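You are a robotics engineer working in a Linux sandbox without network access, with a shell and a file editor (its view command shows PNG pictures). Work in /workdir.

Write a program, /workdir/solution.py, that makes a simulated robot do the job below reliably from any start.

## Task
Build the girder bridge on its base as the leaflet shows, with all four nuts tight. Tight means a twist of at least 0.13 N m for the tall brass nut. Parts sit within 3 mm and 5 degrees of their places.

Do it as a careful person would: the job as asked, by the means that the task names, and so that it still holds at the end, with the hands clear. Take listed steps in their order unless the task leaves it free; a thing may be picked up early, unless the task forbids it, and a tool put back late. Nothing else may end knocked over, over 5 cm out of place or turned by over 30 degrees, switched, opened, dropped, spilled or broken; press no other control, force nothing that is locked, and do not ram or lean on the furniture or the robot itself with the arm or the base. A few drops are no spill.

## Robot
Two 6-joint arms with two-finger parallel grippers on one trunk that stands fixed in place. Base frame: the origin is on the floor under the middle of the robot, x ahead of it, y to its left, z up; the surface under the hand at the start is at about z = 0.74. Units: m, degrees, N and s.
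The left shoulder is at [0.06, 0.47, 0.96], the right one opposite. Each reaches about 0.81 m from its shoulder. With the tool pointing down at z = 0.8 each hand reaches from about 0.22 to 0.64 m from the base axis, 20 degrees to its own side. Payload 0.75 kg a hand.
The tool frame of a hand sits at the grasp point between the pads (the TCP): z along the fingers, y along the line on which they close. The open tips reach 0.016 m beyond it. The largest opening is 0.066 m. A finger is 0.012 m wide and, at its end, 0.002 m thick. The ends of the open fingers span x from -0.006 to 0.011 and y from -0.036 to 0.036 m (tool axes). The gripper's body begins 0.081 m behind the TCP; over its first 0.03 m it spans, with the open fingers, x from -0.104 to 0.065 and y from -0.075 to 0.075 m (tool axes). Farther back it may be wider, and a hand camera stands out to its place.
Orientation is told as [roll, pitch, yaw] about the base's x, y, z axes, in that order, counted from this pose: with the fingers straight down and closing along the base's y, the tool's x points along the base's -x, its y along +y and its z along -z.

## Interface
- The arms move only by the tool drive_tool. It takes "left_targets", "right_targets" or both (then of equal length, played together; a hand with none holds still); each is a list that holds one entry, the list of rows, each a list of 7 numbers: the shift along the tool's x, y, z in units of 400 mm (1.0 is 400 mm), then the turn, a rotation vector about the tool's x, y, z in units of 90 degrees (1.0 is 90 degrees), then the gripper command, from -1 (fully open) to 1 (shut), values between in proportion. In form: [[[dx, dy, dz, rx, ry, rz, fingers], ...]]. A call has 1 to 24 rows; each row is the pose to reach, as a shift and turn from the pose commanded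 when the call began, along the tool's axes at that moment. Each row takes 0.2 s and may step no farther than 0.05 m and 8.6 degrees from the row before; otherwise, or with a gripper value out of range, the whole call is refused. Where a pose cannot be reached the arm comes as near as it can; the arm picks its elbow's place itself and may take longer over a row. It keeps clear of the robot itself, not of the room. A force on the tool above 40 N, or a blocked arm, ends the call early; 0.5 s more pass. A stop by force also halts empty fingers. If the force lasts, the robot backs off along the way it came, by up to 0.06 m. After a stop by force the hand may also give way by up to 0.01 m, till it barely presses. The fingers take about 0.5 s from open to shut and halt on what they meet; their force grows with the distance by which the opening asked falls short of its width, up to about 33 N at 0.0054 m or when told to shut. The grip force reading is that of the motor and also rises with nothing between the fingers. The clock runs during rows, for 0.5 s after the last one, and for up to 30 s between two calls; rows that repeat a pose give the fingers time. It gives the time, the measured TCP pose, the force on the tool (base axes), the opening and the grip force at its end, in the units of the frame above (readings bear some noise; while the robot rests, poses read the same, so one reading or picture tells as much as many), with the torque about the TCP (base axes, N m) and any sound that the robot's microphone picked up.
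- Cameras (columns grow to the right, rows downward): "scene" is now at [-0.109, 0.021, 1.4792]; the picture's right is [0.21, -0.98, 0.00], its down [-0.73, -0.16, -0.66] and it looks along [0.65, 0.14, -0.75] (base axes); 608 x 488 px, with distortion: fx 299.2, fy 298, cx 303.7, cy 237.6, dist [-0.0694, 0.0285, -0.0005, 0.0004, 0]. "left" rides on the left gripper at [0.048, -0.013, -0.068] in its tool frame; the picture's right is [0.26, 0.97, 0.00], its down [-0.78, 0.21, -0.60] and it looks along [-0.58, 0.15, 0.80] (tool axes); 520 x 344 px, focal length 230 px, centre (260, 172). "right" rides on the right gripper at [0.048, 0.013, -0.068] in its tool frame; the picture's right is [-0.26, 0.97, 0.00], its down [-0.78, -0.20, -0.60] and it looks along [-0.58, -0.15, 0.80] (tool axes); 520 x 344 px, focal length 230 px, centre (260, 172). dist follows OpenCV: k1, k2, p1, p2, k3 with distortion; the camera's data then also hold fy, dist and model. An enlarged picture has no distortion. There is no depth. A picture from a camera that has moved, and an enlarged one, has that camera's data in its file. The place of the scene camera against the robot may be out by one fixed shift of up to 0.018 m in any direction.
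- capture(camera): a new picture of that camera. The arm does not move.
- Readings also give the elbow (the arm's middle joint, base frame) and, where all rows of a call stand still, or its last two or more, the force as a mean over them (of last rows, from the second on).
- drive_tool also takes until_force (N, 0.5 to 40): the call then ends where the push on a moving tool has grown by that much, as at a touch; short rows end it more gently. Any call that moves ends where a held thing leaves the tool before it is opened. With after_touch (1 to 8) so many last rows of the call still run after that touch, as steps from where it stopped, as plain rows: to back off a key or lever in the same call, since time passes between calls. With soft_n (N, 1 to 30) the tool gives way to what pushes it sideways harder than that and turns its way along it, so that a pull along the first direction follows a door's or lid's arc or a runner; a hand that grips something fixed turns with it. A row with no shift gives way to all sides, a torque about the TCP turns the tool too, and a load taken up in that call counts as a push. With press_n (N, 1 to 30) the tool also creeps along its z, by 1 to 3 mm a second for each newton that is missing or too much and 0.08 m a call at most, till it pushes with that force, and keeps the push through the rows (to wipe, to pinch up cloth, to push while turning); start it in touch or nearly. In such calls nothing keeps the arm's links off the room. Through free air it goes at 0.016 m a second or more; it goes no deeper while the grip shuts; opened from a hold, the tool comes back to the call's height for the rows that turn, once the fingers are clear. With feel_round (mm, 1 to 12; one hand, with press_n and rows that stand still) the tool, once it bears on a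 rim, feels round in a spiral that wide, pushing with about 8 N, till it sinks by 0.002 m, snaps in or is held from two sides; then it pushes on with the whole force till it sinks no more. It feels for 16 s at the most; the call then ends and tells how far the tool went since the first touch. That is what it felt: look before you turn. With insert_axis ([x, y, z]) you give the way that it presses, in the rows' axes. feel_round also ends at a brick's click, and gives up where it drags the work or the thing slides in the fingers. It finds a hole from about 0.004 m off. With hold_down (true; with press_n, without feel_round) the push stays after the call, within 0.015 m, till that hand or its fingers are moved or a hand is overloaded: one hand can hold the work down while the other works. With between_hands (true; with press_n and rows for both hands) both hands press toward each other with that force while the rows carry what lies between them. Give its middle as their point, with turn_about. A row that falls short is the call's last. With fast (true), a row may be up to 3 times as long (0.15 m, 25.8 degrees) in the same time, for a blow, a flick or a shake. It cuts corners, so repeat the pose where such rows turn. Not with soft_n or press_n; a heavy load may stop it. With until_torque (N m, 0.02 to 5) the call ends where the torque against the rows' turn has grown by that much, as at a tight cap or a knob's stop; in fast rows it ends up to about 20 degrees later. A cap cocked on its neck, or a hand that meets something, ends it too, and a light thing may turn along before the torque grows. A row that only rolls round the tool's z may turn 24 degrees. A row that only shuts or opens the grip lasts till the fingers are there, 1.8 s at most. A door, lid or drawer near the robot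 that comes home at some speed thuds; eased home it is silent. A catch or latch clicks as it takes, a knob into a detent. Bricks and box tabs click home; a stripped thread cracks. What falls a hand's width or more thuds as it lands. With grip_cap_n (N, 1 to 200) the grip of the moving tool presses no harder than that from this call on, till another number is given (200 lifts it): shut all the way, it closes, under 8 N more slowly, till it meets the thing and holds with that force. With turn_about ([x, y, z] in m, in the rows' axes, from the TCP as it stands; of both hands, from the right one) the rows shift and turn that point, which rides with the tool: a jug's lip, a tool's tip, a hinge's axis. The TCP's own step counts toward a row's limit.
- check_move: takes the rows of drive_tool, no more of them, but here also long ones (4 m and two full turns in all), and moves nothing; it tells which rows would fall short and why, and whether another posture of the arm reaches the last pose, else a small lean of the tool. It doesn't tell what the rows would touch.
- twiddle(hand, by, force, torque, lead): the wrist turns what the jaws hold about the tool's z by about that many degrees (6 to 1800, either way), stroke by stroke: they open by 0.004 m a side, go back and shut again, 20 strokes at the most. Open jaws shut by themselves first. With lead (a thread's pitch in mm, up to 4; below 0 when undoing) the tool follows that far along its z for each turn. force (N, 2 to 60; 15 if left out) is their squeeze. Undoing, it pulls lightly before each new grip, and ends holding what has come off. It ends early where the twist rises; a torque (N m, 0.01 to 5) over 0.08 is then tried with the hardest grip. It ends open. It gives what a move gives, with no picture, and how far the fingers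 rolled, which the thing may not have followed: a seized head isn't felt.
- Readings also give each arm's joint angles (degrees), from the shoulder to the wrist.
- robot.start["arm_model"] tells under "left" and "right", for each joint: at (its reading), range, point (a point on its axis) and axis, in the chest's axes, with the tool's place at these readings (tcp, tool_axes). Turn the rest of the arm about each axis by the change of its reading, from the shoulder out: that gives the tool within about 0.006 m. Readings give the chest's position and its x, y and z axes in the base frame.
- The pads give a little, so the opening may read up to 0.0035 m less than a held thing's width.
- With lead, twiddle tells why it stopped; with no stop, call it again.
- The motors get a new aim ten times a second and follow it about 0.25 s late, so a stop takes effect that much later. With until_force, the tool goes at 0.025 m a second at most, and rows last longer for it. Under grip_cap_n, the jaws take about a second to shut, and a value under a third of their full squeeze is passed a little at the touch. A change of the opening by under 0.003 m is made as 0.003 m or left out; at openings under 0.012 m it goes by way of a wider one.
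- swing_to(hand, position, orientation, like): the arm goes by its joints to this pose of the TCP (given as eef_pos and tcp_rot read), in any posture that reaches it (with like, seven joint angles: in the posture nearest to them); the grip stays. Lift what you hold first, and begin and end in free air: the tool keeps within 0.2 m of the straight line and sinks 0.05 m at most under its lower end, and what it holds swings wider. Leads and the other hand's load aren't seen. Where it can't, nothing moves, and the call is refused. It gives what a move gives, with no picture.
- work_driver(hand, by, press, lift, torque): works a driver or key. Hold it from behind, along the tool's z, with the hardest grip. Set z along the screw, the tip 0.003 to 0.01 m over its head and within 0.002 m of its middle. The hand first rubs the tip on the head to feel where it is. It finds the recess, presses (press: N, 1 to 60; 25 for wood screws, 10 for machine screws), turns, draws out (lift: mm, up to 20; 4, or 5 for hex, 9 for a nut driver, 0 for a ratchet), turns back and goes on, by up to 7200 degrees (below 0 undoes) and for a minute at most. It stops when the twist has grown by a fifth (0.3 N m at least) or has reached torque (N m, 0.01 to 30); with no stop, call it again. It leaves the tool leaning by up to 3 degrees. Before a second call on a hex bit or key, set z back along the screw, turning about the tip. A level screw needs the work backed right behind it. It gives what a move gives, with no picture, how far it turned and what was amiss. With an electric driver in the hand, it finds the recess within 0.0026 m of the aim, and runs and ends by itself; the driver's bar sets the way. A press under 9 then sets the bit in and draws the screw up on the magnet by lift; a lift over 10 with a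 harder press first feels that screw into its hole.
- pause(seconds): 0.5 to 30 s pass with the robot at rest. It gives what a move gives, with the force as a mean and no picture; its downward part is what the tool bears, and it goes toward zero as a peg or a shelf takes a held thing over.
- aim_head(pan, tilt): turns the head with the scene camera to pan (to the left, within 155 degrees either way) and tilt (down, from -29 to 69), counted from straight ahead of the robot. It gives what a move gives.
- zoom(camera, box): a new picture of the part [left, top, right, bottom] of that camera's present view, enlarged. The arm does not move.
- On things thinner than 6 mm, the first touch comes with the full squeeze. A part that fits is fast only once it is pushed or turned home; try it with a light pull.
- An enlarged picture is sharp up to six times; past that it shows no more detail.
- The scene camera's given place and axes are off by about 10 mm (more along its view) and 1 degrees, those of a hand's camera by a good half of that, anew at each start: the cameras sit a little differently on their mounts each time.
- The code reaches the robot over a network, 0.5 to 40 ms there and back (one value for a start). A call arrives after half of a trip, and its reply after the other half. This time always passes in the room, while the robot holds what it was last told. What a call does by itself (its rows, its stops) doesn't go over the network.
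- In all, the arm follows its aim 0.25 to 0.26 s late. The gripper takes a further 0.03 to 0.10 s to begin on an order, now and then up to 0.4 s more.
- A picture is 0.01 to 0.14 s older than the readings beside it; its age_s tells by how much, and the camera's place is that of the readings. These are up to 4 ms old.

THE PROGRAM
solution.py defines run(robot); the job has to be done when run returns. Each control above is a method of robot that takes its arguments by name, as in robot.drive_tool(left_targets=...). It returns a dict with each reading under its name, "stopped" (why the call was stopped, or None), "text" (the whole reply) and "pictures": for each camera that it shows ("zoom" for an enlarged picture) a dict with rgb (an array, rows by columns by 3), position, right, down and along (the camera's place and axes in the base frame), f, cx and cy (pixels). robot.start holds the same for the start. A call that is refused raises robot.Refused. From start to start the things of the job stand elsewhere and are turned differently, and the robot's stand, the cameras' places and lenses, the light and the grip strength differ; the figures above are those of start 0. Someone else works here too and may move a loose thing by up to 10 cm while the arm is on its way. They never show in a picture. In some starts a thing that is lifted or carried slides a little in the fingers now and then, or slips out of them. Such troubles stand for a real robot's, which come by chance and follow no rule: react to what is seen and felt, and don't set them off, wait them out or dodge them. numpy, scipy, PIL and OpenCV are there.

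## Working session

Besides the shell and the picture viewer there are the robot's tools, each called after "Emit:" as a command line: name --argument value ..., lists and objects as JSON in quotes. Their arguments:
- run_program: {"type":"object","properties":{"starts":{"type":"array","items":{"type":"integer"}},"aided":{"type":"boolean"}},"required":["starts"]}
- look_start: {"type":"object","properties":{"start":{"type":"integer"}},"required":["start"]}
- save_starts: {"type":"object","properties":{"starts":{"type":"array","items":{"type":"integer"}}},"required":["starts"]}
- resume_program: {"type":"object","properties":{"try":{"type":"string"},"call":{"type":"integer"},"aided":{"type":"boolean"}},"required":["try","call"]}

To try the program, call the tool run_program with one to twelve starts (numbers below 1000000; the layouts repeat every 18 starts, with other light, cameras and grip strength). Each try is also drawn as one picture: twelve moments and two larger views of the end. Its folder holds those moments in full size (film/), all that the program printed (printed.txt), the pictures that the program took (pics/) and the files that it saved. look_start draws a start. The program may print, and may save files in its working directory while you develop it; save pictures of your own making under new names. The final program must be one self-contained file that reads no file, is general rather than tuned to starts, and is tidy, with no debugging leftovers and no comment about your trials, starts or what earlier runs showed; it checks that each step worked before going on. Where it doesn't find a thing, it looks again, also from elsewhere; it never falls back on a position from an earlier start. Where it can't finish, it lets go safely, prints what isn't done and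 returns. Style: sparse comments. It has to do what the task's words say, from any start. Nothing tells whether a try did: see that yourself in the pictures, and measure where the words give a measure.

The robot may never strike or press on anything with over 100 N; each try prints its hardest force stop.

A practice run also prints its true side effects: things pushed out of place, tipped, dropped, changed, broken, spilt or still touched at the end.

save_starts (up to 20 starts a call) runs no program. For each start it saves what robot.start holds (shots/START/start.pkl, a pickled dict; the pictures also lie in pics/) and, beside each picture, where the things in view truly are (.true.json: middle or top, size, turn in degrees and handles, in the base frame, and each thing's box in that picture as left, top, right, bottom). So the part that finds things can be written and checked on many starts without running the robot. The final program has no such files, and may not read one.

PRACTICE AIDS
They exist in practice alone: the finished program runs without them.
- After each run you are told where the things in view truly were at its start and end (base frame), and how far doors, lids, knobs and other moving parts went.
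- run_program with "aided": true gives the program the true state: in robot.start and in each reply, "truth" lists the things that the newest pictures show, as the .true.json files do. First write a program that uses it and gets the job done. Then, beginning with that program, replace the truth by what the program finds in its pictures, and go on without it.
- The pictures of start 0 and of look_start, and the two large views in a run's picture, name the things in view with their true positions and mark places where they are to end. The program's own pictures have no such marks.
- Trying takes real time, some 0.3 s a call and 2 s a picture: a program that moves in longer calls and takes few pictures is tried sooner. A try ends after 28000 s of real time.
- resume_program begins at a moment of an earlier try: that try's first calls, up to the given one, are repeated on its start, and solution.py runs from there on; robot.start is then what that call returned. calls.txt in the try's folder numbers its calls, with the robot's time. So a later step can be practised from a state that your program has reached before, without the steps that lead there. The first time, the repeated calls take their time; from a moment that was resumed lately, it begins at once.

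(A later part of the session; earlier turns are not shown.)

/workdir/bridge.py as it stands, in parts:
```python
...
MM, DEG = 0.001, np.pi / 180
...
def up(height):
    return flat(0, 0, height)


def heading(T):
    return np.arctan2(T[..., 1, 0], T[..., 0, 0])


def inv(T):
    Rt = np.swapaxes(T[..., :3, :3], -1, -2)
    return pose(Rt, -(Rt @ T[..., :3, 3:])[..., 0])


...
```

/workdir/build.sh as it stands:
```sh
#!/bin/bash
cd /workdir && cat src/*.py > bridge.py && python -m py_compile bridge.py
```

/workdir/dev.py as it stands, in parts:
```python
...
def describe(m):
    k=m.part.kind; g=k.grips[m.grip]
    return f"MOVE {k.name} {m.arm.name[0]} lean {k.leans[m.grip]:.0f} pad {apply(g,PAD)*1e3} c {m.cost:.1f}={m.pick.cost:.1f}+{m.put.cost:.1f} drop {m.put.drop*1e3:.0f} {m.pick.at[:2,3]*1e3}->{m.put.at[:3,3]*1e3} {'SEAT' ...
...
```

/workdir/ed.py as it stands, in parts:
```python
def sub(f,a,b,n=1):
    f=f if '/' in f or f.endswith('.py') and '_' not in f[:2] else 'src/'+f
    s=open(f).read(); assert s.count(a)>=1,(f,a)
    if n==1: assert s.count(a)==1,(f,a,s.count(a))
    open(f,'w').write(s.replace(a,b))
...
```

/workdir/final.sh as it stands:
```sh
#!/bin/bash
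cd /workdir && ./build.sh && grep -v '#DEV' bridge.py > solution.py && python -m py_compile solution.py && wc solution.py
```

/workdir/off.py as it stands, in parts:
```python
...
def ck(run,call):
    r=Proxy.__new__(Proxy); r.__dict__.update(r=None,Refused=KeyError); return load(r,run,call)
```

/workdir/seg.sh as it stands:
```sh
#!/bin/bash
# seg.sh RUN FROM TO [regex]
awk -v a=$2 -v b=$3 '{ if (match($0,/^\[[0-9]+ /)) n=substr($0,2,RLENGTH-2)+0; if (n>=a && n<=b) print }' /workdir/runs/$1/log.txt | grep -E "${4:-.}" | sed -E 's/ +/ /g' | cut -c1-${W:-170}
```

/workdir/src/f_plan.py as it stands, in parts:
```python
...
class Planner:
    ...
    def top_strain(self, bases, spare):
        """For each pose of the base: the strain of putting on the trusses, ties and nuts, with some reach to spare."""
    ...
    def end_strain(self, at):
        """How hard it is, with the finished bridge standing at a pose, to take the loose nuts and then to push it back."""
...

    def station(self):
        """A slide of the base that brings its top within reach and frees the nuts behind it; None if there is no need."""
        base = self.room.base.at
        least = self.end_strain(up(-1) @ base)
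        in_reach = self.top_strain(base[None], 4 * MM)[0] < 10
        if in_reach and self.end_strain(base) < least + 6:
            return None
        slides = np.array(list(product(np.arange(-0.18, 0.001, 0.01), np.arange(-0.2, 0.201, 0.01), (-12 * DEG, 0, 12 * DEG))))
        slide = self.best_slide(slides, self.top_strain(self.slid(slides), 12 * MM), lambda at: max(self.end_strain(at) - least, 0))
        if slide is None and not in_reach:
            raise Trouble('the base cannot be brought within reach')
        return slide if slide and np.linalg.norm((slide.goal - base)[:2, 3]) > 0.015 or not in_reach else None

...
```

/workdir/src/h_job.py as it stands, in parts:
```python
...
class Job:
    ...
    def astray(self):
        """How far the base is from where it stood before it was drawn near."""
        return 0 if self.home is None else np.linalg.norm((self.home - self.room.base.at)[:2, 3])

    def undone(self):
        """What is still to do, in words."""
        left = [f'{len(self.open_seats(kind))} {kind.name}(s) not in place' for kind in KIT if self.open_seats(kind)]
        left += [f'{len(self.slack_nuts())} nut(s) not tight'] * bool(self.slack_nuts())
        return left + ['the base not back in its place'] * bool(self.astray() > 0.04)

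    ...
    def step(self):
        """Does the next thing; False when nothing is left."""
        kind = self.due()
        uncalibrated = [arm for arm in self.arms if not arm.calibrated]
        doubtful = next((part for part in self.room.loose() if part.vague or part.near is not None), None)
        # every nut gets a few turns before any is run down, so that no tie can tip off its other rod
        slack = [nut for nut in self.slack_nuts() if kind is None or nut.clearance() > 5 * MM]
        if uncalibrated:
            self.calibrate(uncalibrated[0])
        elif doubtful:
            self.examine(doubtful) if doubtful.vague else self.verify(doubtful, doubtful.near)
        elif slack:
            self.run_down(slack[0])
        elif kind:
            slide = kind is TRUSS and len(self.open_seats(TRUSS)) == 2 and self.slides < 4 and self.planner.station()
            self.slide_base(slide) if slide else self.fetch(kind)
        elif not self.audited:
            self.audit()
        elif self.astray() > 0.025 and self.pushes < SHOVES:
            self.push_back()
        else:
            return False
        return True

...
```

```bash
cd /workdir; for d in runs/045* runs/047*; do echo -n "${d#runs/}: "; grep PUSH $d/log.txt | awk '{printf "%s ", $NF}'; echo; done; ./seg.sh 047_start83 2000 9000 | tail -60 | grep -v haul | tail -14; cat runs/047_start83/log.txt | grep -A14 PUSH | tail -32 | cut -c1-150
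```

```text
045_start55: 
045_start56: 11.90 5.67 2.56 
045_start58: -10.67 -2.18 
045_start59: -0.55 1.48 
045_start60: -0.68 -1.56 1.07 -0.51 
045_start61: -9.72 -4.07 -3.01 
045_start62: -1.03 
045_start63: 1.30 0.34 0.71 -0.07 0.04 
045_start66: 1.32 -0.17 
045_start67: 3.38 
045_start68: -1.02 3.26 -1.53 
045_start75: 
047_start73: 1.56 2.35 -1.22 
047_start74: -1.59 -4.01 
047_start76: -10.44 -3.22 -2.06 
047_start77: -0.58 -0.41 
047_start79: 0.61 0.14 -0.49 
047_start80: -0.96 
047_start81: 3.49 2.74 1.85 
047_start82: 
047_start83: -23.79 -19.01 
047_start85: 4.61 1.67 -0.82 
047_start88: -2.27 1.25 
047_start89: 1.40 -0.21 -0.55 -2.52 
[2008 2658s o541] survey [401.8 5.7] -66.71 missing [0, 0, 0, 0, 0, 0]
[2008 2658s o541] PUSH left [401.8 5.7] [466.1 33.4] [546.8 29.4] -23.79
[2014 2669s o544] base 25 0.64 [ 0.3 0.4 0. -0. 0. -0.1] hand [-0. -0.4 2.8 0.1 -0.8 -0.1]
[2031 2695s o545] base 4 0.68 [ 2.5 2.8 0. -0. 0. 2.9] hand [-0.8 -0.4 2.5 -0.1 -0.7 -0.2]
[2031 2695s o545] CHECKPOINT cpu 173.96
[2031 2695s o545] PUSH right [473.1 31.7] [539.5 53.9] [546.8 29.4] -19.01
[2038 2708s o546] base 4 0.74 [ 0.2 0.2 0. -0. 0. 0.1] hand [-0. -0.1 1.8 0. -0.5 -0. ]
[2053 2729s o547] base 4 0.67 [ 5. 3.4 0. -0. 0. 2.9] hand [-0.6 0.4 2.2 -0.1 -0.8 -0. ]
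[2053 2729s o547] CHECKPOINT cpu 175.59
[2008 2658s o541] PUSH left [401.8   5.7] [466.1  33.4] [546.8  29.4] -23.79
[2014 2669s o544]  base 25 0.64 [ 0.3  0.4  0.  -0.   0.  -0.1] hand [-0.  -0.4  2.8  0.1 -0.8 -0.1]
[2018 2680s o544]  haul [3.4 2.3 3.6] [0. 0. 0.] [ 0.1 -0.1 -0.4] [3.9, -17.1, -5.2] 66.00
[2019 2681s o544]  haul [9.9 5.6 1.4] [1.3 0.9 2.6] [0.3 0.1 0.1] [4.2, -17.0, -5.8] 66.00
[2020 2683s o544]  haul [21.4 11.8  2.4] [5.3 3.2 3. ] [0.8 0.6 1.6] [-0.5, -17.2, -5.5] 65.80
[2021 2685s o544]  haul [16.   8.7  0.8] [13.9  7.9  4.4] [0.9 0.6 1.6] [-1.6, -17.6, -5.7] 66.00
[2022 2687s o544]  haul [5.1 4.5 0.1] [20.3 11.4  4.4] [0.8 0.8 0.9] [0.9, -17.7, -5.7] 65.80
[2023 2689s o544]  haul [-2.1 -0.1  0.3] [22.3 13.2  4.4] [0.8 0.7 0.9] [1.7, -16.2, -5.2] 66.00
[2024 2690s o544]  haul [8.8 6.4 2.3] [21.5 13.2  4.4] [1.1 0.9 1.6] [-2.2, -15.9, -4.8] 65.80
[2025 2691s o544]  haul [-2.2 -1.4  0.5] [25.  15.7  5.7] [0.9 0.7 1.3] [3.2, -15.7, -4.6] 66.00
[2031 2695s o545]  base 4 0.68 [ 2.5  2.8  0.  -0.   0.   2.9] hand [-0.8 -0.4  2.5 -0.1 -0.7 -0.2]
[2031 2695s o545] CHECKPOINT  cpu 173.96
[2031 2695s o545] PUSH right [473.1  31.7] [539.5  53.9] [546.8  29.4] -19.01
[2038 2708s o546]  base 4 0.74 [ 0.2  0.2  0.  -0.   0.   0.1] hand [-0.  -0.1  1.8  0.  -0.5 -0. ]
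[2041 2714s o546]  haul [ 4.2 -4.  -1.6] [0. 0. 0.] [ 0.1 -0.1 -0.5] [-4.7, -8.4, 2.7] 66.00
[2042 2716s o546]  haul [12.2 -4.3  4.3] [ 1.7 -1.6 -0.6] [-0.   0.8 -1. ] [-10.4, -13.4, 3.8] 66.00
[2043 2718s o546]  haul [18.5 -8.5  3.6] [ 6.5 -3.4  2.8] [-0.5  1.1 -1.8] [-13.8, -12.9, 3.1] 66.00
[2044 2720s o546]  haul [ 7.2 -3.1  1.3] [14.  -6.7  5.4] [-0.2  1.5 -0.9] [-13.9, -14.4, 2.5] 66.00
[2045 2721s o546]  haul [ 5.7 -2.   1.8] [16.8 -8.   5.7] [-0.3  1.7 -1.6] [-14.3, -16.1, 4.2] 66.00
[2046 2723s o546]  haul [ 9.  -5.3  1.2] [19.1 -8.8  6.5] [-0.2  1.5 -2. ] [-16.2, -16.1, 3.2] 66.00
[2047 2724s o546]  haul [-1.7 -1.2 -0.7] [ 22.7 -10.9   6.7] [-0.3  1.4 -2.2] [-16.2, -17.3, 2.6] 66.00
[2053 2729s o547]  base 4 0.67 [ 5.   3.4  0.  -0.   0.   2.9] hand [-0.6  0.4  2.2 -0.1 -0.8 -0. ]
[2053 2729s o547] CHECKPOINT  cpu 175.59
```

```bash
cd /workdir; grep -E "survey|slide|TROUBLE|MOVE nut" runs/047_start83/log.txt | cut -c1-150; grep " base " runs/047_start83/log.txt | sed -E 's/\[ +/[/g; s/ +\]/]/g; s/ +/ /g' | awk '{y=$12; gsub(/\]/,"",y); x=$7; gsub(/\[/,"",x); if (y>0.8||y<-0.8||x>3||x<-3) print}' | awk '{y=$12; gsub(/\]/,"",y); x=$7; gsub(/\[/,"",x); if (y+0>0.8||y+0<-0.8||x+0>3||x+0<-3) print}' | cut -c1-120
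```

```text
[10 4s o0] survey [546.5  29.2] -90.47 missing [0, 0, 0, 0, 0, 0]
[205 263s o43] slide [-50.   0.] MOVE pier l lean 0 pad [ 0.  0. 25.] c 8.2=0.0+0.0 drop 0 [509.6 131.4]->[459.6 131.4 755.6]  deck
[226 305s o48] slide [-50.   0.] MOVE pier l lean 0 pad [ 0.  0. 25.] c 8.2=0.0+0.0 drop 0 [509.6 131.4]->[459.6 131.4 755.6]  None
[245 336s o52] slide [-50.   0.] MOVE pier l lean 0 pad [ 0.  0. 25.] c 8.2=0.0+0.0 drop 0 [461.5 131.9]->[411.5 131.9 755.6]  None
[444 591s o114] slide [-80. -40.] MOVE deck l lean -8 pad [0.  0.  3.3] c 0.1=0.0+0.0 drop 0 [485.9  50.8]->[405.9  10.8 793.1]  truss
[465 628s o119] slide [-80. -40.] MOVE deck l lean -8 pad [0.  0.  3.3] c 0.1=0.0+0.0 drop 0 [485.9  50.8]->[405.9  10.8 793.1]  None
[725 954s o218] MOVE nut r lean 0 pad [-2.5  0.   2.5] c 0.9=0.0+0.9 drop 7 [ 523.9 -192.8]->[ 407.  -103.1  846.6] SEAT
[807 1056s o254] MOVE nut r lean -15 pad [0.3 0.  4.1] c 5.7=0.0+0.0 drop 0 [ 608.6 -158.2]->[ 595. -180.  740.] 
[826 1087s o263] MOVE nut r lean 0 pad [-2.5  0.   2.5] c 1.3=0.0+1.3 drop 7 [ 594.8 -180.9]->[477.2 -73.3 846.2] SEAT
[939 1229s o287] MOVE nut r lean -15 pad [0.3 0.  4.1] c 17.2=0.0+0.3 drop 0 [ 657.3 -208.7]->[295. -40. 740.] 
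[963 1271s o313] MOVE nut l lean 0 pad [-2.5  0.   2.5] c 7.3=6.3+0.9 drop 7 [296.1 -40.6]->[328.   84.  847.1] SEAT
[1042 1372s o332] MOVE nut l lean -30 pad [0.5 0.  5.5] c 6.8=0.1+0.2 drop 0 [638.7 126.3]->[595. 200. 740.] 
[1061 1403s o341] MOVE nut l lean 0 pad [-2.5  0.   2.5] c 1.1=0.0+1.1 drop 7 [592.2 200.7]->[398.3 113.7 846.8] SEAT
[1071 1419s o345] TROUBLE the nut has slipped out of the fingers dropper.py", line 16, in drive
[1084 1427s o345] survey [402.4   5.4] -66.89 missing [0, 0, 0, 0, 0, 0]
[1105 1454s o362] survey [403.1   5.3] -66.97 missing [0, 0, 0, 0, 0, 0]
[1105 1454s o362] MOVE nut l lean 0 pad [-2.5  0.   2.5] c 6.5=2.7+3.8 drop 7 [590.3 201.1]->[398.5 113.7 846.6] SEAT
[2008 2658s o541] survey [401.8   5.7] -66.71 missing [0, 0, 0, 0, 0, 0]
[245 336s o51] base 10 0.90 [-9.4 18.7 0. 0. 0. 11.2] hand [-0.6 0.5 1.1 -0. -0.2 0.]
[264 362s o55] base 10 0.88 [-7.4 17.2 0. -0. 0. 10.2] hand [-0.3 0.4 1. -0.1 -0.1 0.1]
[2031 2695s o545] base 4 0.68 [2.5 2.8 0. -0. 0. 2.9] hand [-0.8 -0.4 2.5 -0.1 -0.7 -0.2]
[2053 2729s o547] base 4 0.67 [5. 3.4 0. -0. 0. 2.9] hand [-0.6 0.4 2.2 -0.1 -0.8 -0.]
```

```bash
cd /workdir; python - <<'E'
from ed import *
sub('src/f_plan.py','''    def station(self):
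        """A slide of the base that brings its top within reach and frees the nuts behind it; None if there is no need."""
        base = self.room.base.at
        least = self.end_strain(up(-1) @ base)
        in_reach = self.top_strain(base[None], 4 * MM)[0] < 10
        if in_reach and self.end_strain(base) < least + 6:
            return None
        slides = np.array(list(product(np.arange(-0.18, 0.001, 0.01), np.arange(-0.2, 0.201, 0.01), (-12 * DEG, 0, 12 * DEG))))
''','''    def station(self, askew):
        """A slide of the base that brings its top within reach, frees the nuts behind it and sets it fairly straight; None if there is no need."""
        base = self.room.base.at
        least = self.end_strain(up(-1) @ base)
        in_reach, straight = self.top_strain(base[None], 4 * MM)[0] < 10, abs(askew) < 17 * DEG
        if in_reach and straight and self.end_strain(base) < least + 6:
            return None
        slides = np.array(list(product(np.arange(-0.18, 0.001, 0.01), np.arange(-0.2, 0.201, 0.01), np.array((-12, 0, 12)) * DEG - askew)))
''')
sub('src/f_plan.py','> 0.015 or not in_reach else None','> 0.015 or not (in_reach and straight) else None')
sub('src/h_job.py','''    def undone(self):''','''    def askew(self):
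        """By how much the base has turned since then."""
        return 0 if self.home is None else heading(inv(self.home) @ self.room.base.at)

    def undone(self):''')
sub('src/h_job.py','bool(self.astray() > 0.04)','bool(self.astray() > 0.04 or abs(self.askew()) > 27 * DEG)')
sub('src/h_job.py','self.planner.station()','self.planner.station(self.askew())')
E
./build.sh; cat > t55.py <<'E'
from off import *
job=ck('047_start83',444)
print(job.askew()/DEG)
s=job.planner.station(job.askew()); print((s.goal-job.room.base.at)[:2,3]*1e3,heading(inv(job.room.base.at)@s.goal)/DEG,describe(s.move),s.clearing and describe(s.clearing))
E
python t55.py; (OMP_NUM_THREADS=1 REAL=047 python t33.py 73 74 76 77 79 80  > v/a1.txt 2>&1 &) ; OMP_NUM_THREADS=1 REAL=047 python t33.py 81 82 83 85 88 89 > v/a2.txt 2>&1; sleep 10; cat v/a1.txt v/a2.txt | sed -E 's/ [0-9]+s$//' | diff - <(sed -E 's/ [0-9]+s$//' v/after47.txt); grep -h -A16 "slide.*deck.*None" runs/047_start76/log.txt | cut -c1-140 | tail -22
```

```text
21.838272331977898
[-30. -30.] -21.838272013433922 MOVE deck l lean -8 pad [0.  0.  3.3] c 0.2=0.0+0.0 drop 0 [485.9  50.8]->[455.9  20.8 793.1]  None
4a5,6
> 79 [562 -73] pir0 pil-22 pir-45 pil45 gi~l-15 gir-15 gi~l-30 gil-38 der22 ti~l-8 nu~r0 tr~l-38 DRAGd(-140,-90) trr0 tr~l-8 trr-8 tir30 til38 ti~l-15 tir-8 ti~l0 tir-8 nur0 nur0 nu~r-45 nur0 nu~r-30 nur0 PUSH(70,-1) PUSH(70,-1) PUSH(1,70)
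> 80 [513 -20] pil-8 pil-30 pil-45 DRAGp(0,-35) pi~l-45 pir-15 gil-22 gi~l30 gir-15 der-22 DRAGd(-90,50) trr-8 trr-22 til0 til-8 til30 ti~l-22 tir-22 nur0 nur0 nu~r-37 nul0 nu~r-37 nul0 PUSH(70,-0)
[404 529s o104] slide [-100.   50.] MOVE deck r lean -15 pad [0.  0.  4.1] c 0.6=0.1+0.0 drop 0 [535.3 -69.9]->[435.3 -19.8 793.1]  None
[409 536s o105]  base 4 0.90 [ 0.  -0.1 -0.  -0.   0.  -0. ] hand [ 0.7 -1.   0.5 -0.4 -0.1 -0.2]
[409 536s o105]  align 1.87 [ 2.5  0.1  2.3 -0.7  0.1 -0. ] 48.62
[410 539s o105]  align 1.58 [-0.  -1.6 -0.5  0.1 -0.  -0.1] 48.46
[411 542s o105]  align 1.12 [-0.9 -1.  -1.3  0.3 -0.1  0.1] 49.07
[413 545s o105]  down False [-0.4  0.5  0.2  0.  -0.1 -0.1] [-0.5  0.3 -0.1]
[414 546s o105]  width 50.00 50.80 32.30
[415 547s o105]  haul [-9.7  5.4 -0.4] [0. 0. 0.] [ 0.9 -0.1  0.8] [14.3, 9.7, -3.5] 50.00
[416 549s o105]  haul [-14.5  11.5  -0.9] [-3.9  2.2  0. ] [1.2 0.1 1.7] [18.9, 8.8, -2.6] 50.00
[417 551s o105]  haul [-7.5  8.5 -0.7] [-9.7  6.8  0. ] [1.3 0.3 1.3] [16.4, 7.3, -1.9] 50.00
[418 553s o105]  haul [-4.5  5.  -0.7] [-12.7  10.2   0. ] [1.1 0.4 1.3] [12.2, 4.1, -3.3] 50.00
[419 554s o105]  haul [-4.8  4.7 -1. ] [-14.5  12.2   0. ] [1.4 0.5 1.5] [16.4, 7.4, -1.7] 50.00
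[420 556s o105]  haul [-1.9  2.1 -1.2] [-16.4  14.   -0. ] [1.5 0.2 1.4] [15.8, 7.3, -2.5] 50.00
[421 557s o105]  haul [-4.2  2.1 -1.2] [-17.2  14.9  -0.2] [1.2 0.3 1.8] [12.7, 4.1, -1.7] 50.00
[422 559s o105]  haul [-1.6 -0.  -1.1] [-18.8  15.7  -0.4] [1.4 0.5 1.7] [12.9, 4.7, -0.8] 50.00
[423 560s o105]  haul [-2.2 -2.  -1.6] [-19.5  15.7  -0.5] [1.4 0.4 1.7] [12.5, 5.1, -1.3] 50.00
[424 562s o105]  haul [-3.9  0.6 -1.9] [-20.4  14.9  -1.1] [2.  0.1 1.9] [15.6, 7.2, -1.2] 50.00
```

```bash
cd /workdir; sleep 20; cat v/a1.txt v/a2.txt | sed -E 's/ [0-9]+s$//' | diff - <(sed -E 's/ [0-9]+s$//' v/after47.txt); ./final.sh; rm -rf src_048; cp -r src src_048; cp solution.py solution_048.py; grep -n "log(\|describe\|traceback\|save(" solution.py; python -m pyflakes solution.py 2>/dev/null; df -h . | tail -1
```

```text
  2356  16987 131483 solution.py
204:        tint = np.log(self.rgb + 8) @ OPPONENT
888:        light = np.log(cv2.GaussianBlur(pic.rgb.mean(2), (0, 0), 1.0) + 15)
/dev/vda        252G   25G   57G  30% /
```

Emit:
run_program --starts '[72,78,84,86,87,99]'

```text
start 72: the program ran to its end; ended at 2655 s after 2063 calls; force stops 0; side effects: none; picture: runs/048_start72/film.png
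truly, at the start (base frame, m): bridge base middle [0.528, -0.025, 0.798], turned -90.0 degrees; cream pier middle [0.651, 0.213, 0.758], turned 172.0 degrees; cream pier middle [0.695, 0.276, 0.758], turned -94.0 degrees; cream pier middle [0.559, 0.312, 0.758], turned -140.0 degrees; cream pier middle [0.624, 0.13, 0.758], turned 175.0 degrees; green cross girder middle [0.527, 0.168, 0.75], turned 3.0 degrees; green cross girder middle [0.368, 0.154, 0.75], turned -14.0 degrees; blue bridge deck middle [0.413, -0.025, 0.746], turned -90.0 degrees; red side truss middle [0.352, -0.072, 0.77], turned 83.0 degrees; red side truss middle [0.284, 0.038, 0.77], turned 91.0 degrees; yellow top tie middle [0.3, 0.303, 0.746], turned -102.0 degrees; yellow top tie middle [0.406, 0.326, 0.746], turned -105.0 degrees; yellow top tie middle [0.744, 0.364, 0.746], turned 18.0 degrees; yellow top tie middle [0.351, 0.269, 0.746], turned -88.0 degrees; tall brass nut middle [0.476, -0.239, 0.745], turned 135.0 degrees; tall brass nut middle [0.542, -0.232, 0.745], turned -141.0 degrees
truly, at the end (base frame, m): bridge base middle [0.519, -0.025, 0.798], turned -90.0 degrees; cream pier middle [0.482, -0.127, 0.774], turned 176.0 degrees; cream pier middle [0.557, 0.077, 0.774], turned -140.0 degrees; cream pier middle [0.48, 0.077, 0.774], turned -153.0 degrees; cream pier middle [0.558, -0.126, 0.774], turned 136.0 degrees; green cross girder middle [0.52, -0.126, 0.792], turned -179.0 degrees; green cross girder middle [0.518, 0.077, 0.792], turned 0.0 degrees; blue bridge deck middle [0.519, -0.025, 0.799], turned -90.0 degrees; red side truss middle [0.557, -0.024, 0.824], turned 90.0 degrees; red side truss middle [0.481, -0.025, 0.824], turned 90.0 degrees; yellow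 top tie middle [0.518, 0.01, 0.851], turned 0.0 degrees; yellow top tie middle [0.519, -0.058, 0.851], turned -180.0 degrees; yellow top tie middle [0.52, -0.126, 0.851], turned -180.0 degrees; yellow top tie middle [0.518, 0.077, 0.851], turned 0.0 degrees; tall brass nut middle [0.558, -0.126, 0.852], turned -125.0 degrees; tall brass nut middle [0.556, 0.077, 0.852], turned -68.0 degrees
Setback: the pier is not where it was.
The bridge is built and its four nuts are tight.

start 78: the program ran to its end; ended at 2496 s after 2060 calls; force stops 0; side effects: none; picture: runs/048_start78/film.png
truly, at the start (base frame, m): bridge base middle [0.528, 0.075, 0.798], turned -90.0 degrees; cream pier middle [0.634, 0.145, 0.758], turned -102.0 degrees; cream pier middle [0.501, 0.334, 0.758], turned 171.0 degrees; cream pier middle [0.634, 0.24, 0.758], turned 43.0 degrees; cream pier middle [0.579, 0.259, 0.758], turned 35.0 degrees; green cross girder middle [0.384, 0.251, 0.75], turned -5.0 degrees; green cross girder middle [0.722, 0.425, 0.75], turned 123.0 degrees; blue bridge deck middle [0.42, 0.08, 0.746], turned -89.0 degrees; red side truss middle [0.34, 0.057, 0.77], turned -90.0 degrees; red side truss middle [0.288, 0.084, 0.77], turned -84.0 degrees; yellow top tie middle [0.413, 0.373, 0.746], turned -103.0 degrees; yellow top tie middle [0.32, 0.347, 0.746], turned -114.0 degrees; yellow top tie middle [0.599, 0.345, 0.746], turned -62.0 degrees; yellow top tie middle [0.396, 0.459, 0.746], turned 4.0 degrees; tall brass nut middle [0.585, -0.205, 0.745], turned -128.0 degrees; tall brass nut middle [0.569, -0.122, 0.745], turned -180.0 degrees
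truly, at the end (base frame, m): bridge base middle [0.529, 0.069, 0.798], turned -89.0 degrees; cream pier middle [0.569, -0.032, 0.774], turned -92.0 degrees; cream pier middle [0.49, 0.17, 0.774], turned 161.0 degrees; cream pier middle [0.493, -0.033, 0.774], turned 49.0 degrees; cream pier middle [0.566, 0.171, 0.774], turned 37.0 degrees; green cross girder middle [0.527, 0.171, 0.792], turned 1.0 degrees; green cross girder middle [0.53, -0.032, 0.792], turned -179.0 degrees; blue bridge deck middle [0.528, 0.07, 0.799], turned -89.0 degrees; red side truss middle [0.567, 0.07, 0.824], turned -89.0 degrees; red side truss middle [0.491, 0.068, 0.824], turned -89.0 degrees; yellow top tie middle [0.529, 0.103, 0.851], turned -179.0 degrees; yellow top tie middle [0.529, 0.036, 0.851], turned -179.0 degrees; yellow top tie middle [0.527, 0.17, 0.851], turned 1.0 degrees; yellow top tie middle [0.531, -0.032, 0.851], turned -179.0 degrees; tall brass nut middle [0.493, -0.033, 0.852], turned 109.0 degrees; tall brass nut middle [0.569, -0.032, 0.852], turned -8.0 degrees
Setback: the pier is not where it was.
The bridge is built and its four nuts are tight.

start 84: the program ran to its end; ended at 2621 s after 2123 calls; force stops 0; side effects: none; picture: runs/048_start84/film.png
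truly, at the start (base frame, m): bridge base middle [0.546, -0.087, 0.798], turned -90.0 degrees; cream pier middle [0.303, 0.201, 0.758], turned -104.0 degrees; cream pier middle [0.543, 0.189, 0.758], turned 81.0 degrees; cream pier middle [0.316, 0.291, 0.758], turned 4.0 degrees; cream pier middle [0.442, 0.205, 0.758], turned 151.0 degrees; green cross girder middle [0.587, 0.112, 0.75], turned 2.0 degrees; green cross girder middle [0.443, 0.12, 0.75], turned 179.0 degrees; blue bridge deck middle [0.423, -0.047, 0.746], turned -87.0 degrees; red side truss middle [0.359, -0.116, 0.77], turned -94.0 degrees; red side truss middle [0.306, -0.069, 0.77], turned -88.0 degrees; yellow top tie middle [0.342, 0.107, 0.746], turned -76.0 degrees; yellow top tie middle [0.358, 0.248, 0.746], turned -96.0 degrees; yellow top tie middle [0.726, 0.239, 0.746], turned 104.0 degrees; yellow top tie middle [0.534, 0.293, 0.746], turned 51.0 degrees; tall brass nut middle [0.564, -0.359, 0.745], turned -116.0 degrees; tall brass nut middle [0.531, -0.266, 0.745], turned 59.0 degrees
truly, at the end (base frame, m): bridge base middle [0.543, -0.075, 0.798], turned -88.0 degrees; cream pier middle [0.502, 0.026, 0.774], turned 54.0 degrees; cream pier middle [0.508, -0.178, 0.774], turned -54.0 degrees; cream pier middle [0.578, 0.028, 0.774], turned 26.0 degrees; green cross girder middle [0.546, -0.176, 0.792], turned 2.0 degrees; green cross girder middle [0.54, 0.027, 0.792], turned -178.0 degrees; blue bridge deck middle [0.542, -0.074, 0.799], turned -88.0 degrees; red side truss middle [0.581, -0.074, 0.824], turned -88.0 degrees; red side truss middle [0.505, -0.076, 0.824], turned -88.0 degrees; yellow top tie middle [0.54, 0.027, 0.851], turned 2.0 degrees; yellow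 top tie middle [0.544, -0.108, 0.851], turned 2.0 degrees; yellow top tie middle [0.546, -0.176, 0.851], turned 2.0 degrees; yellow top tie middle [0.542, -0.041, 0.851], turned 1.0 degrees; tall brass nut middle [0.578, 0.028, 0.852], turned -6.0 degrees; tall brass nut middle [0.502, 0.025, 0.852], turned 115.0 degrees; screw stand middle [0.398, 0.495, 0.745], turned -90.0 degrees
Setback: the pier is not where it was.
Setback: the tie is not where it was.
The bridge is built and its four nuts are tight.

start 86: the program ran to its end; ended at 2569 s after 2058 calls; force stops 0; side effects: none; picture: runs/048_start86/film.png
truly, at the start (base frame, m): bridge base middle [0.574, 0.043, 0.798], turned -87.0 degrees; cream pier middle [0.631, 0.267, 0.758], turned 139.0 degrees; cream pier middle [0.557, 0.34, 0.758], turned -86.0 degrees; cream pier middle [0.573, 0.445, 0.758], turned -178.0 degrees; cream pier middle [0.744, 0.306, 0.758], turned -160.0 degrees; green cross girder middle [0.505, 0.241, 0.75], turned 17.0 degrees; green cross girder middle [0.349, 0.195, 0.75], turned 170.0 degrees; blue bridge deck middle [0.435, 0.028, 0.746], turned -80.0 degrees; red side truss middle [0.342, 0.013, 0.77], turned -90.0 degrees; red side truss middle [0.303, -0.014, 0.77], turned 93.0 degrees; yellow top tie middle [0.29, 0.302, 0.746], turned -100.0 degrees; yellow top tie middle [0.495, 0.411, 0.746], turned -175.0 degrees; yellow top tie middle [0.426, 0.315, 0.746], turned -19.0 degrees; yellow top tie middle [0.316, 0.411, 0.746], turned -18.0 degrees; tall brass nut middle [0.577, -0.208, 0.745], turned 133.0 degrees; tall brass nut middle [0.513, -0.259, 0.745], turned 130.0 degrees
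truly, at the end (base frame, m): bridge base middle [0.571, 0.033, 0.798], turned -84.0 degrees; cream pier middle [0.523, 0.13, 0.774], turned 124.0 degrees; cream pier middle [0.544, -0.072, 0.774], turned -177.0 degrees; green cross girder middle [0.56, 0.134, 0.792], turned 6.0 degrees; green cross girder middle [0.581, -0.067, 0.792], turned 6.0 degrees; blue bridge deck middle [0.57, 0.034, 0.799], turned -84.0 degrees; red side truss middle [0.609, 0.038, 0.824], turned -84.0 degrees; red side truss middle [0.533, 0.03, 0.824], turned 96.0 degrees; yellow top tie middle [0.574, 0.0, 0.851], turned -174.0 degrees; yellow top tie middle [0.567, 0.067, 0.851], turned -174.0 degrees; yellow top tie middle [0.56, 0.134, 0.851], turned 6.0 degrees; yellow top tie middle [0.581, -0.067, 0.851], turned -174.0 degrees; cross screwdriver middle [0.413, 0.47, 0.755], turned 0.0 degrees; screw stand middle [0.398, 0.595, 0.745], turned -90.0 degrees; coal load middle [0.483, 0.54, 0.755], turned -90.0 degrees; green coal bunker middle [0.483, 0.605, 0.753], turned -90.0 degrees
The bridge is built and its four nuts are tight.

start 87: the program ran to its end; ended at 2517 s after 2021 calls; force stops 0; side effects: none; picture: runs/048_start87/film.png
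truly, at the start (base frame, m): bridge base middle [0.529, -0.224, 0.798], turned -89.0 degrees; cream pier middle [0.414, 0.199, 0.758], turned -15.0 degrees; cream pier middle [0.466, 0.17, 0.758], turned -47.0 degrees; cream pier middle [0.355, 0.184, 0.758], turned -110.0 degrees; cream pier middle [0.59, 0.247, 0.758], turned 101.0 degrees; green cross girder middle [0.603, -0.003, 0.75], turned 32.0 degrees; green cross girder middle [0.436, 0.004, 0.75], turned 163.0 degrees; blue bridge deck middle [0.422, -0.191, 0.746], turned -89.0 degrees; red side truss middle [0.357, -0.198, 0.77], turned -90.0 degrees; red side truss middle [0.296, -0.247, 0.77], turned -100.0 degrees; yellow top tie middle [0.285, -0.038, 0.746], turned 105.0 degrees; yellow top tie middle [0.543, 0.139, 0.746], turned -136.0 degrees; yellow top tie middle [0.427, 0.101, 0.746], turned -20.0 degrees; yellow top tie middle [0.653, 0.168, 0.746], turned 148.0 degrees; tall brass nut middle [0.563, -0.461, 0.745], turned 131.0 degrees; tall brass nut middle [0.67, -0.377, 0.745], turned -134.0 degrees
truly, at the end (base frame, m): bridge base middle [0.517, -0.241, 0.798], turned -88.0 degrees; cream pier middle [0.482, -0.344, 0.774], turned -53.0 degrees; cream pier middle [0.475, -0.141, 0.774], turned -7.0 degrees; green cross girder middle [0.513, -0.14, 0.792], turned 2.0 degrees; green cross girder middle [0.52, -0.343, 0.792], turned -178.0 degrees; blue bridge deck middle [0.516, -0.241, 0.799], turned -88.0 degrees; red side truss middle [0.555, -0.24, 0.824], turned -88.0 degrees; red side truss middle [0.479, -0.242, 0.824], turned -88.0 degrees; yellow top tie middle [0.521, -0.343, 0.851], turned 2.0 degrees; yellow top tie middle [0.515, -0.208, 0.851], turned 2.0 degrees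; yellow top tie middle [0.513, -0.14, 0.851], turned -178.0 degrees; yellow top tie middle [0.518, -0.275, 0.851], turned 2.0 degrees; tall brass nut middle [0.475, -0.141, 0.852], turned -69.0 degrees; tall brass nut middle [0.558, -0.341, 0.852], turned 113.0 degrees; tall brass nut middle [0.482, -0.344, 0.852], turned -7.0 degrees; tall brass nut middle [0.551, -0.138, 0.852], turned 172.0 degrees
The bridge is built and its four nuts are tight.

start 99: the program ran to its end; ended at 2707 s after 2113 calls; force stops 0; side effects: none; picture: runs/048_start99/film.png
truly, at the start (base frame, m): bridge base middle [0.522, -0.067, 0.798], turned -89.0 degrees; cream pier middle [0.393, 0.206, 0.758], turned -170.0 degrees; cream pier middle [0.626, 0.155, 0.758], turned 146.0 degrees; cream pier middle [0.589, 0.1, 0.758], turned -72.0 degrees; cream pier middle [0.684, 0.343, 0.758], turned 100.0 degrees; green cross girder middle [0.473, 0.283, 0.75], turned -93.0 degrees; green cross girder middle [0.457, 0.109, 0.75], turned 9.0 degrees; blue bridge deck middle [0.413, -0.075, 0.746], turned -90.0 degrees; red side truss middle [0.345, -0.137, 0.77], turned -95.0 degrees; red side truss middle [0.277, -0.078, 0.77], turned -90.0 degrees; yellow top tie middle [0.297, 0.198, 0.746], turned -74.0 degrees; yellow top tie middle [0.479, 0.182, 0.746], turned 173.0 degrees; yellow top tie middle [0.336, 0.298, 0.746], turned 161.0 degrees; yellow top tie middle [0.329, 0.088, 0.746], turned -15.0 degrees; tall brass nut middle [0.575, -0.258, 0.745], turned 62.0 degrees; tall brass nut middle [0.634, -0.075, 0.745], turned -35.0 degrees
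truly, at the end (base frame, m): bridge base middle [0.515, -0.063, 0.798], turned -87.0 degrees; cream pier middle [0.482, -0.167, 0.774], turned 158.0 degrees; cream pier middle [0.558, -0.163, 0.774], turned 158.0 degrees; cream pier middle [0.472, 0.036, 0.774], turned 73.0 degrees; green cross girder middle [0.509, 0.038, 0.792], turned -177.0 degrees; green cross girder middle [0.52, -0.165, 0.792], turned 3.0 degrees; blue bridge deck middle [0.514, -0.064, 0.799], turned -87.0 degrees; red side truss middle [0.553, -0.062, 0.824], turned -87.0 degrees; red side truss middle [0.477, -0.066, 0.824], turned -87.0 degrees; yellow top tie middle [0.516, -0.097, 0.851], turned -177.0 degrees; yellow top tie middle [0.52, -0.165, 0.851], turned 3.0 degrees; yellow top tie middle [0.51, 0.038, 0.851], turned -177.0 degrees; yellow top tie middle [0.513, -0.03, 0.851], turned 3.0 degrees; tall brass nut middle [0.482, -0.167, 0.852], turned 173.0 degrees; tall brass nut middle [0.472, 0.036, 0.852], turned 174.0 degrees; tall brass nut middle [0.548, 0.04, 0.852], turned -10.0 degrees
Setback: the tie has slipped out of the fingers.
The bridge is built and its four nuts are tight.
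```

```bash
cd /workdir; ls runs/048_start86 runs/048_start86/film; ls runs/048_start86/pics | tail -5; cat runs/048_start86/printed.txt | cut -c1-300
```

```text
runs/048_start86:
calls.txt
film
film.png
pics
printed.txt
solution.py

runs/048_start86/film:
00_0s.png
01_73s.png
02_126s.png
03_255s.png
04_395s.png
05_682s.png
06_846s.png
07_1164s.png
08_1431s.png
09_1949s.png
10_2277s.png
11_2569s.png
987_zoom.png
988_zoom.json
988_zoom.png
989_right.json
989_right.png
The bridge is built and its four nuts are tight.
```

View /workdir/runs/048_start86/film.png

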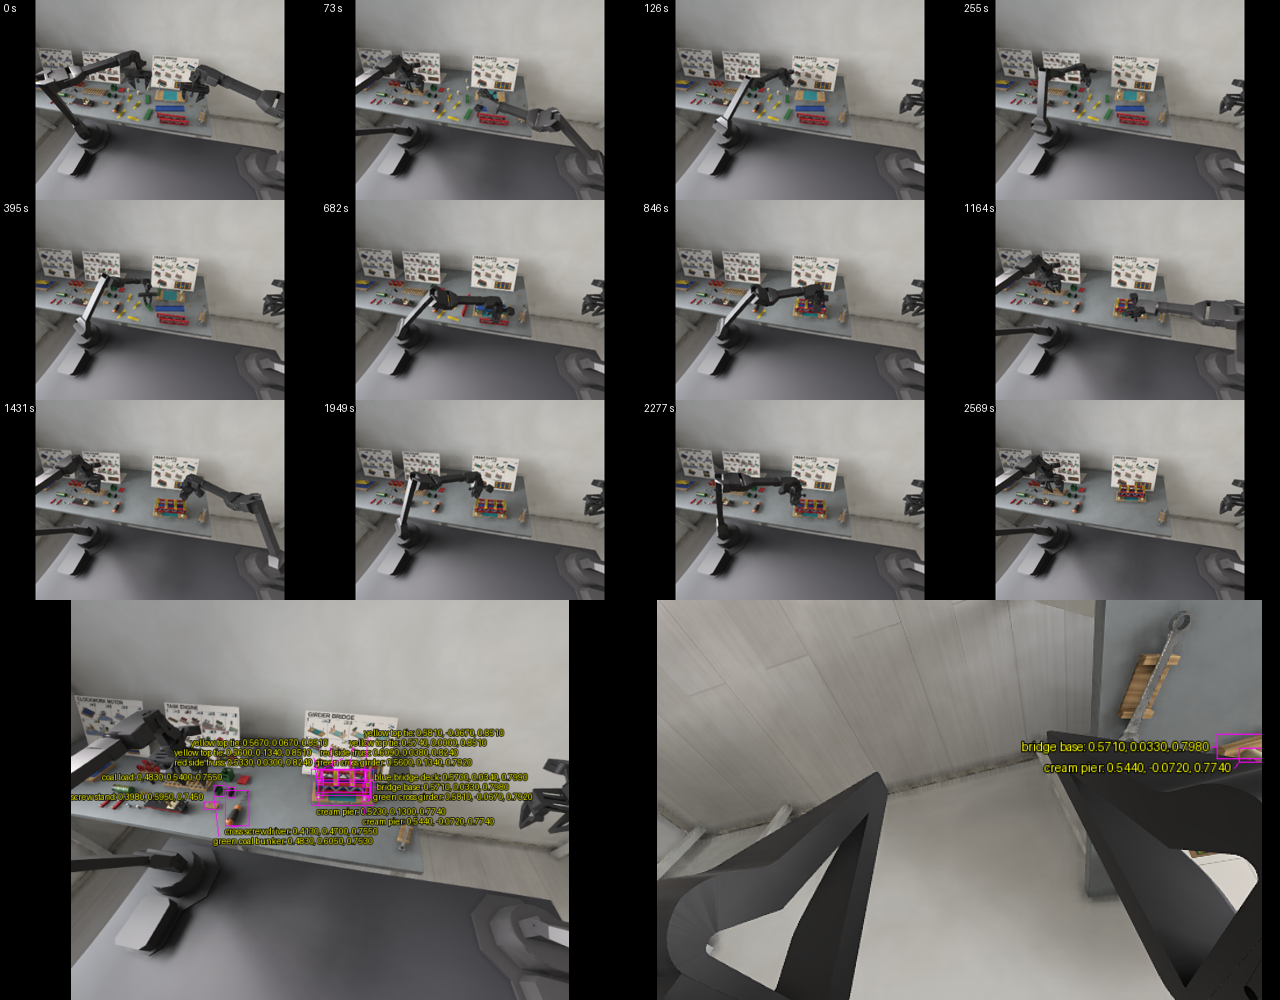

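```bash
cd /workdir; cat > last.py <<'E'
import sys,glob,cv2,numpy as np,os
ims=[]
for d in sorted(glob.glob(f'runs/{sys.argv[1]}_start*'),key=lambda d:int(d.split('start')[1])):
    fs=sorted(glob.glob(d+'/pics/*_zoom.png'),key=lambda f:-int(os.path.basename(f).split('_')[0]))
    im=next(i for i in map(cv2.imread,fs) if i.shape[1]>600); im=cv2.resize(im,(608,488))
    cv2.putText(im,d.split('_')[1],(5,25),0,0.8,(0,0,255),2); ims.append(im)
while len(ims)%3: ims.append(0*ims[0])
cv2.imwrite('v/last.png',np.vstack([np.hstack(ims[k:k+3]) for k in range(0,len(ims),3)]))
E
python last.py 048
```

```text
(no output)
```

View /workdir/v/last.png

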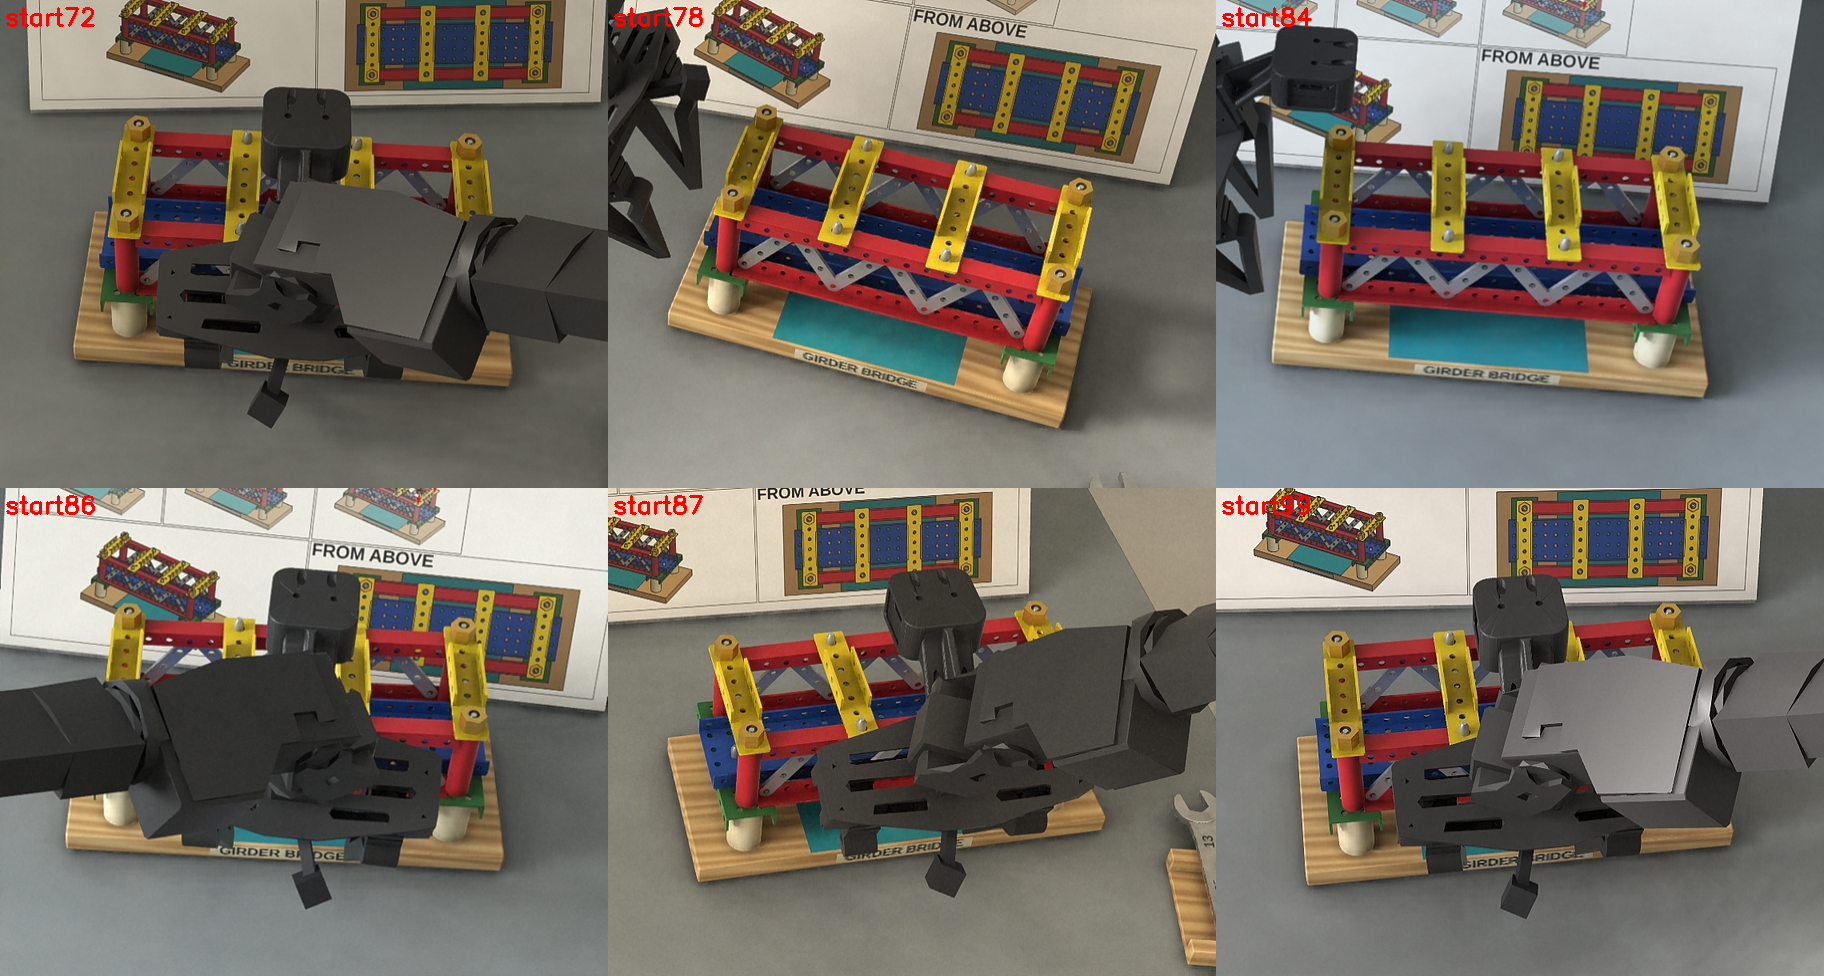

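```bash
cd /workdir; cat > last.py <<'E'
import sys,glob,cv2,numpy as np,os
ims=[]
def yellow(i):
    h=cv2.cvtColor(i,cv2.COLOR_BGR2HSV); return ((h[...,1]>140)&(h[...,2]>60)).sum()
for d in sorted(glob.glob(f'runs/{sys.argv[1]}_start*'),key=lambda d:int(d.split('start')[1])):
    if len(sys.argv)>2 and d.split('start')[1] not in sys.argv[2:]: continue
    fs=sorted(glob.glob(d+'/pics/*_zoom.png'),key=lambda f:-int(os.path.basename(f).split('_')[0]))[:44]
    c=[i for i in map(cv2.imread,fs)]
    c=[i for i,j in zip(c[1:],c) if i.shape[1]>600 and j.shape[1]<600]
    im=cv2.resize(min(c,key=lambda i:(i.max(2)<60).sum()),(608,488))
    cv2.putText(im,d.split('_')[1],(5,25),0,0.8,(0,0,255),2); ims.append(im)
n=min(3,len(ims))
while len(ims)%n: ims.append(0*ims[0])
cv2.imwrite('v/last.png',np.vstack([np.hstack(ims[k:k+n]) for k in range(0,len(ims),n)]))
E
python last.py 048 72 86
```

```text
(no output)
```

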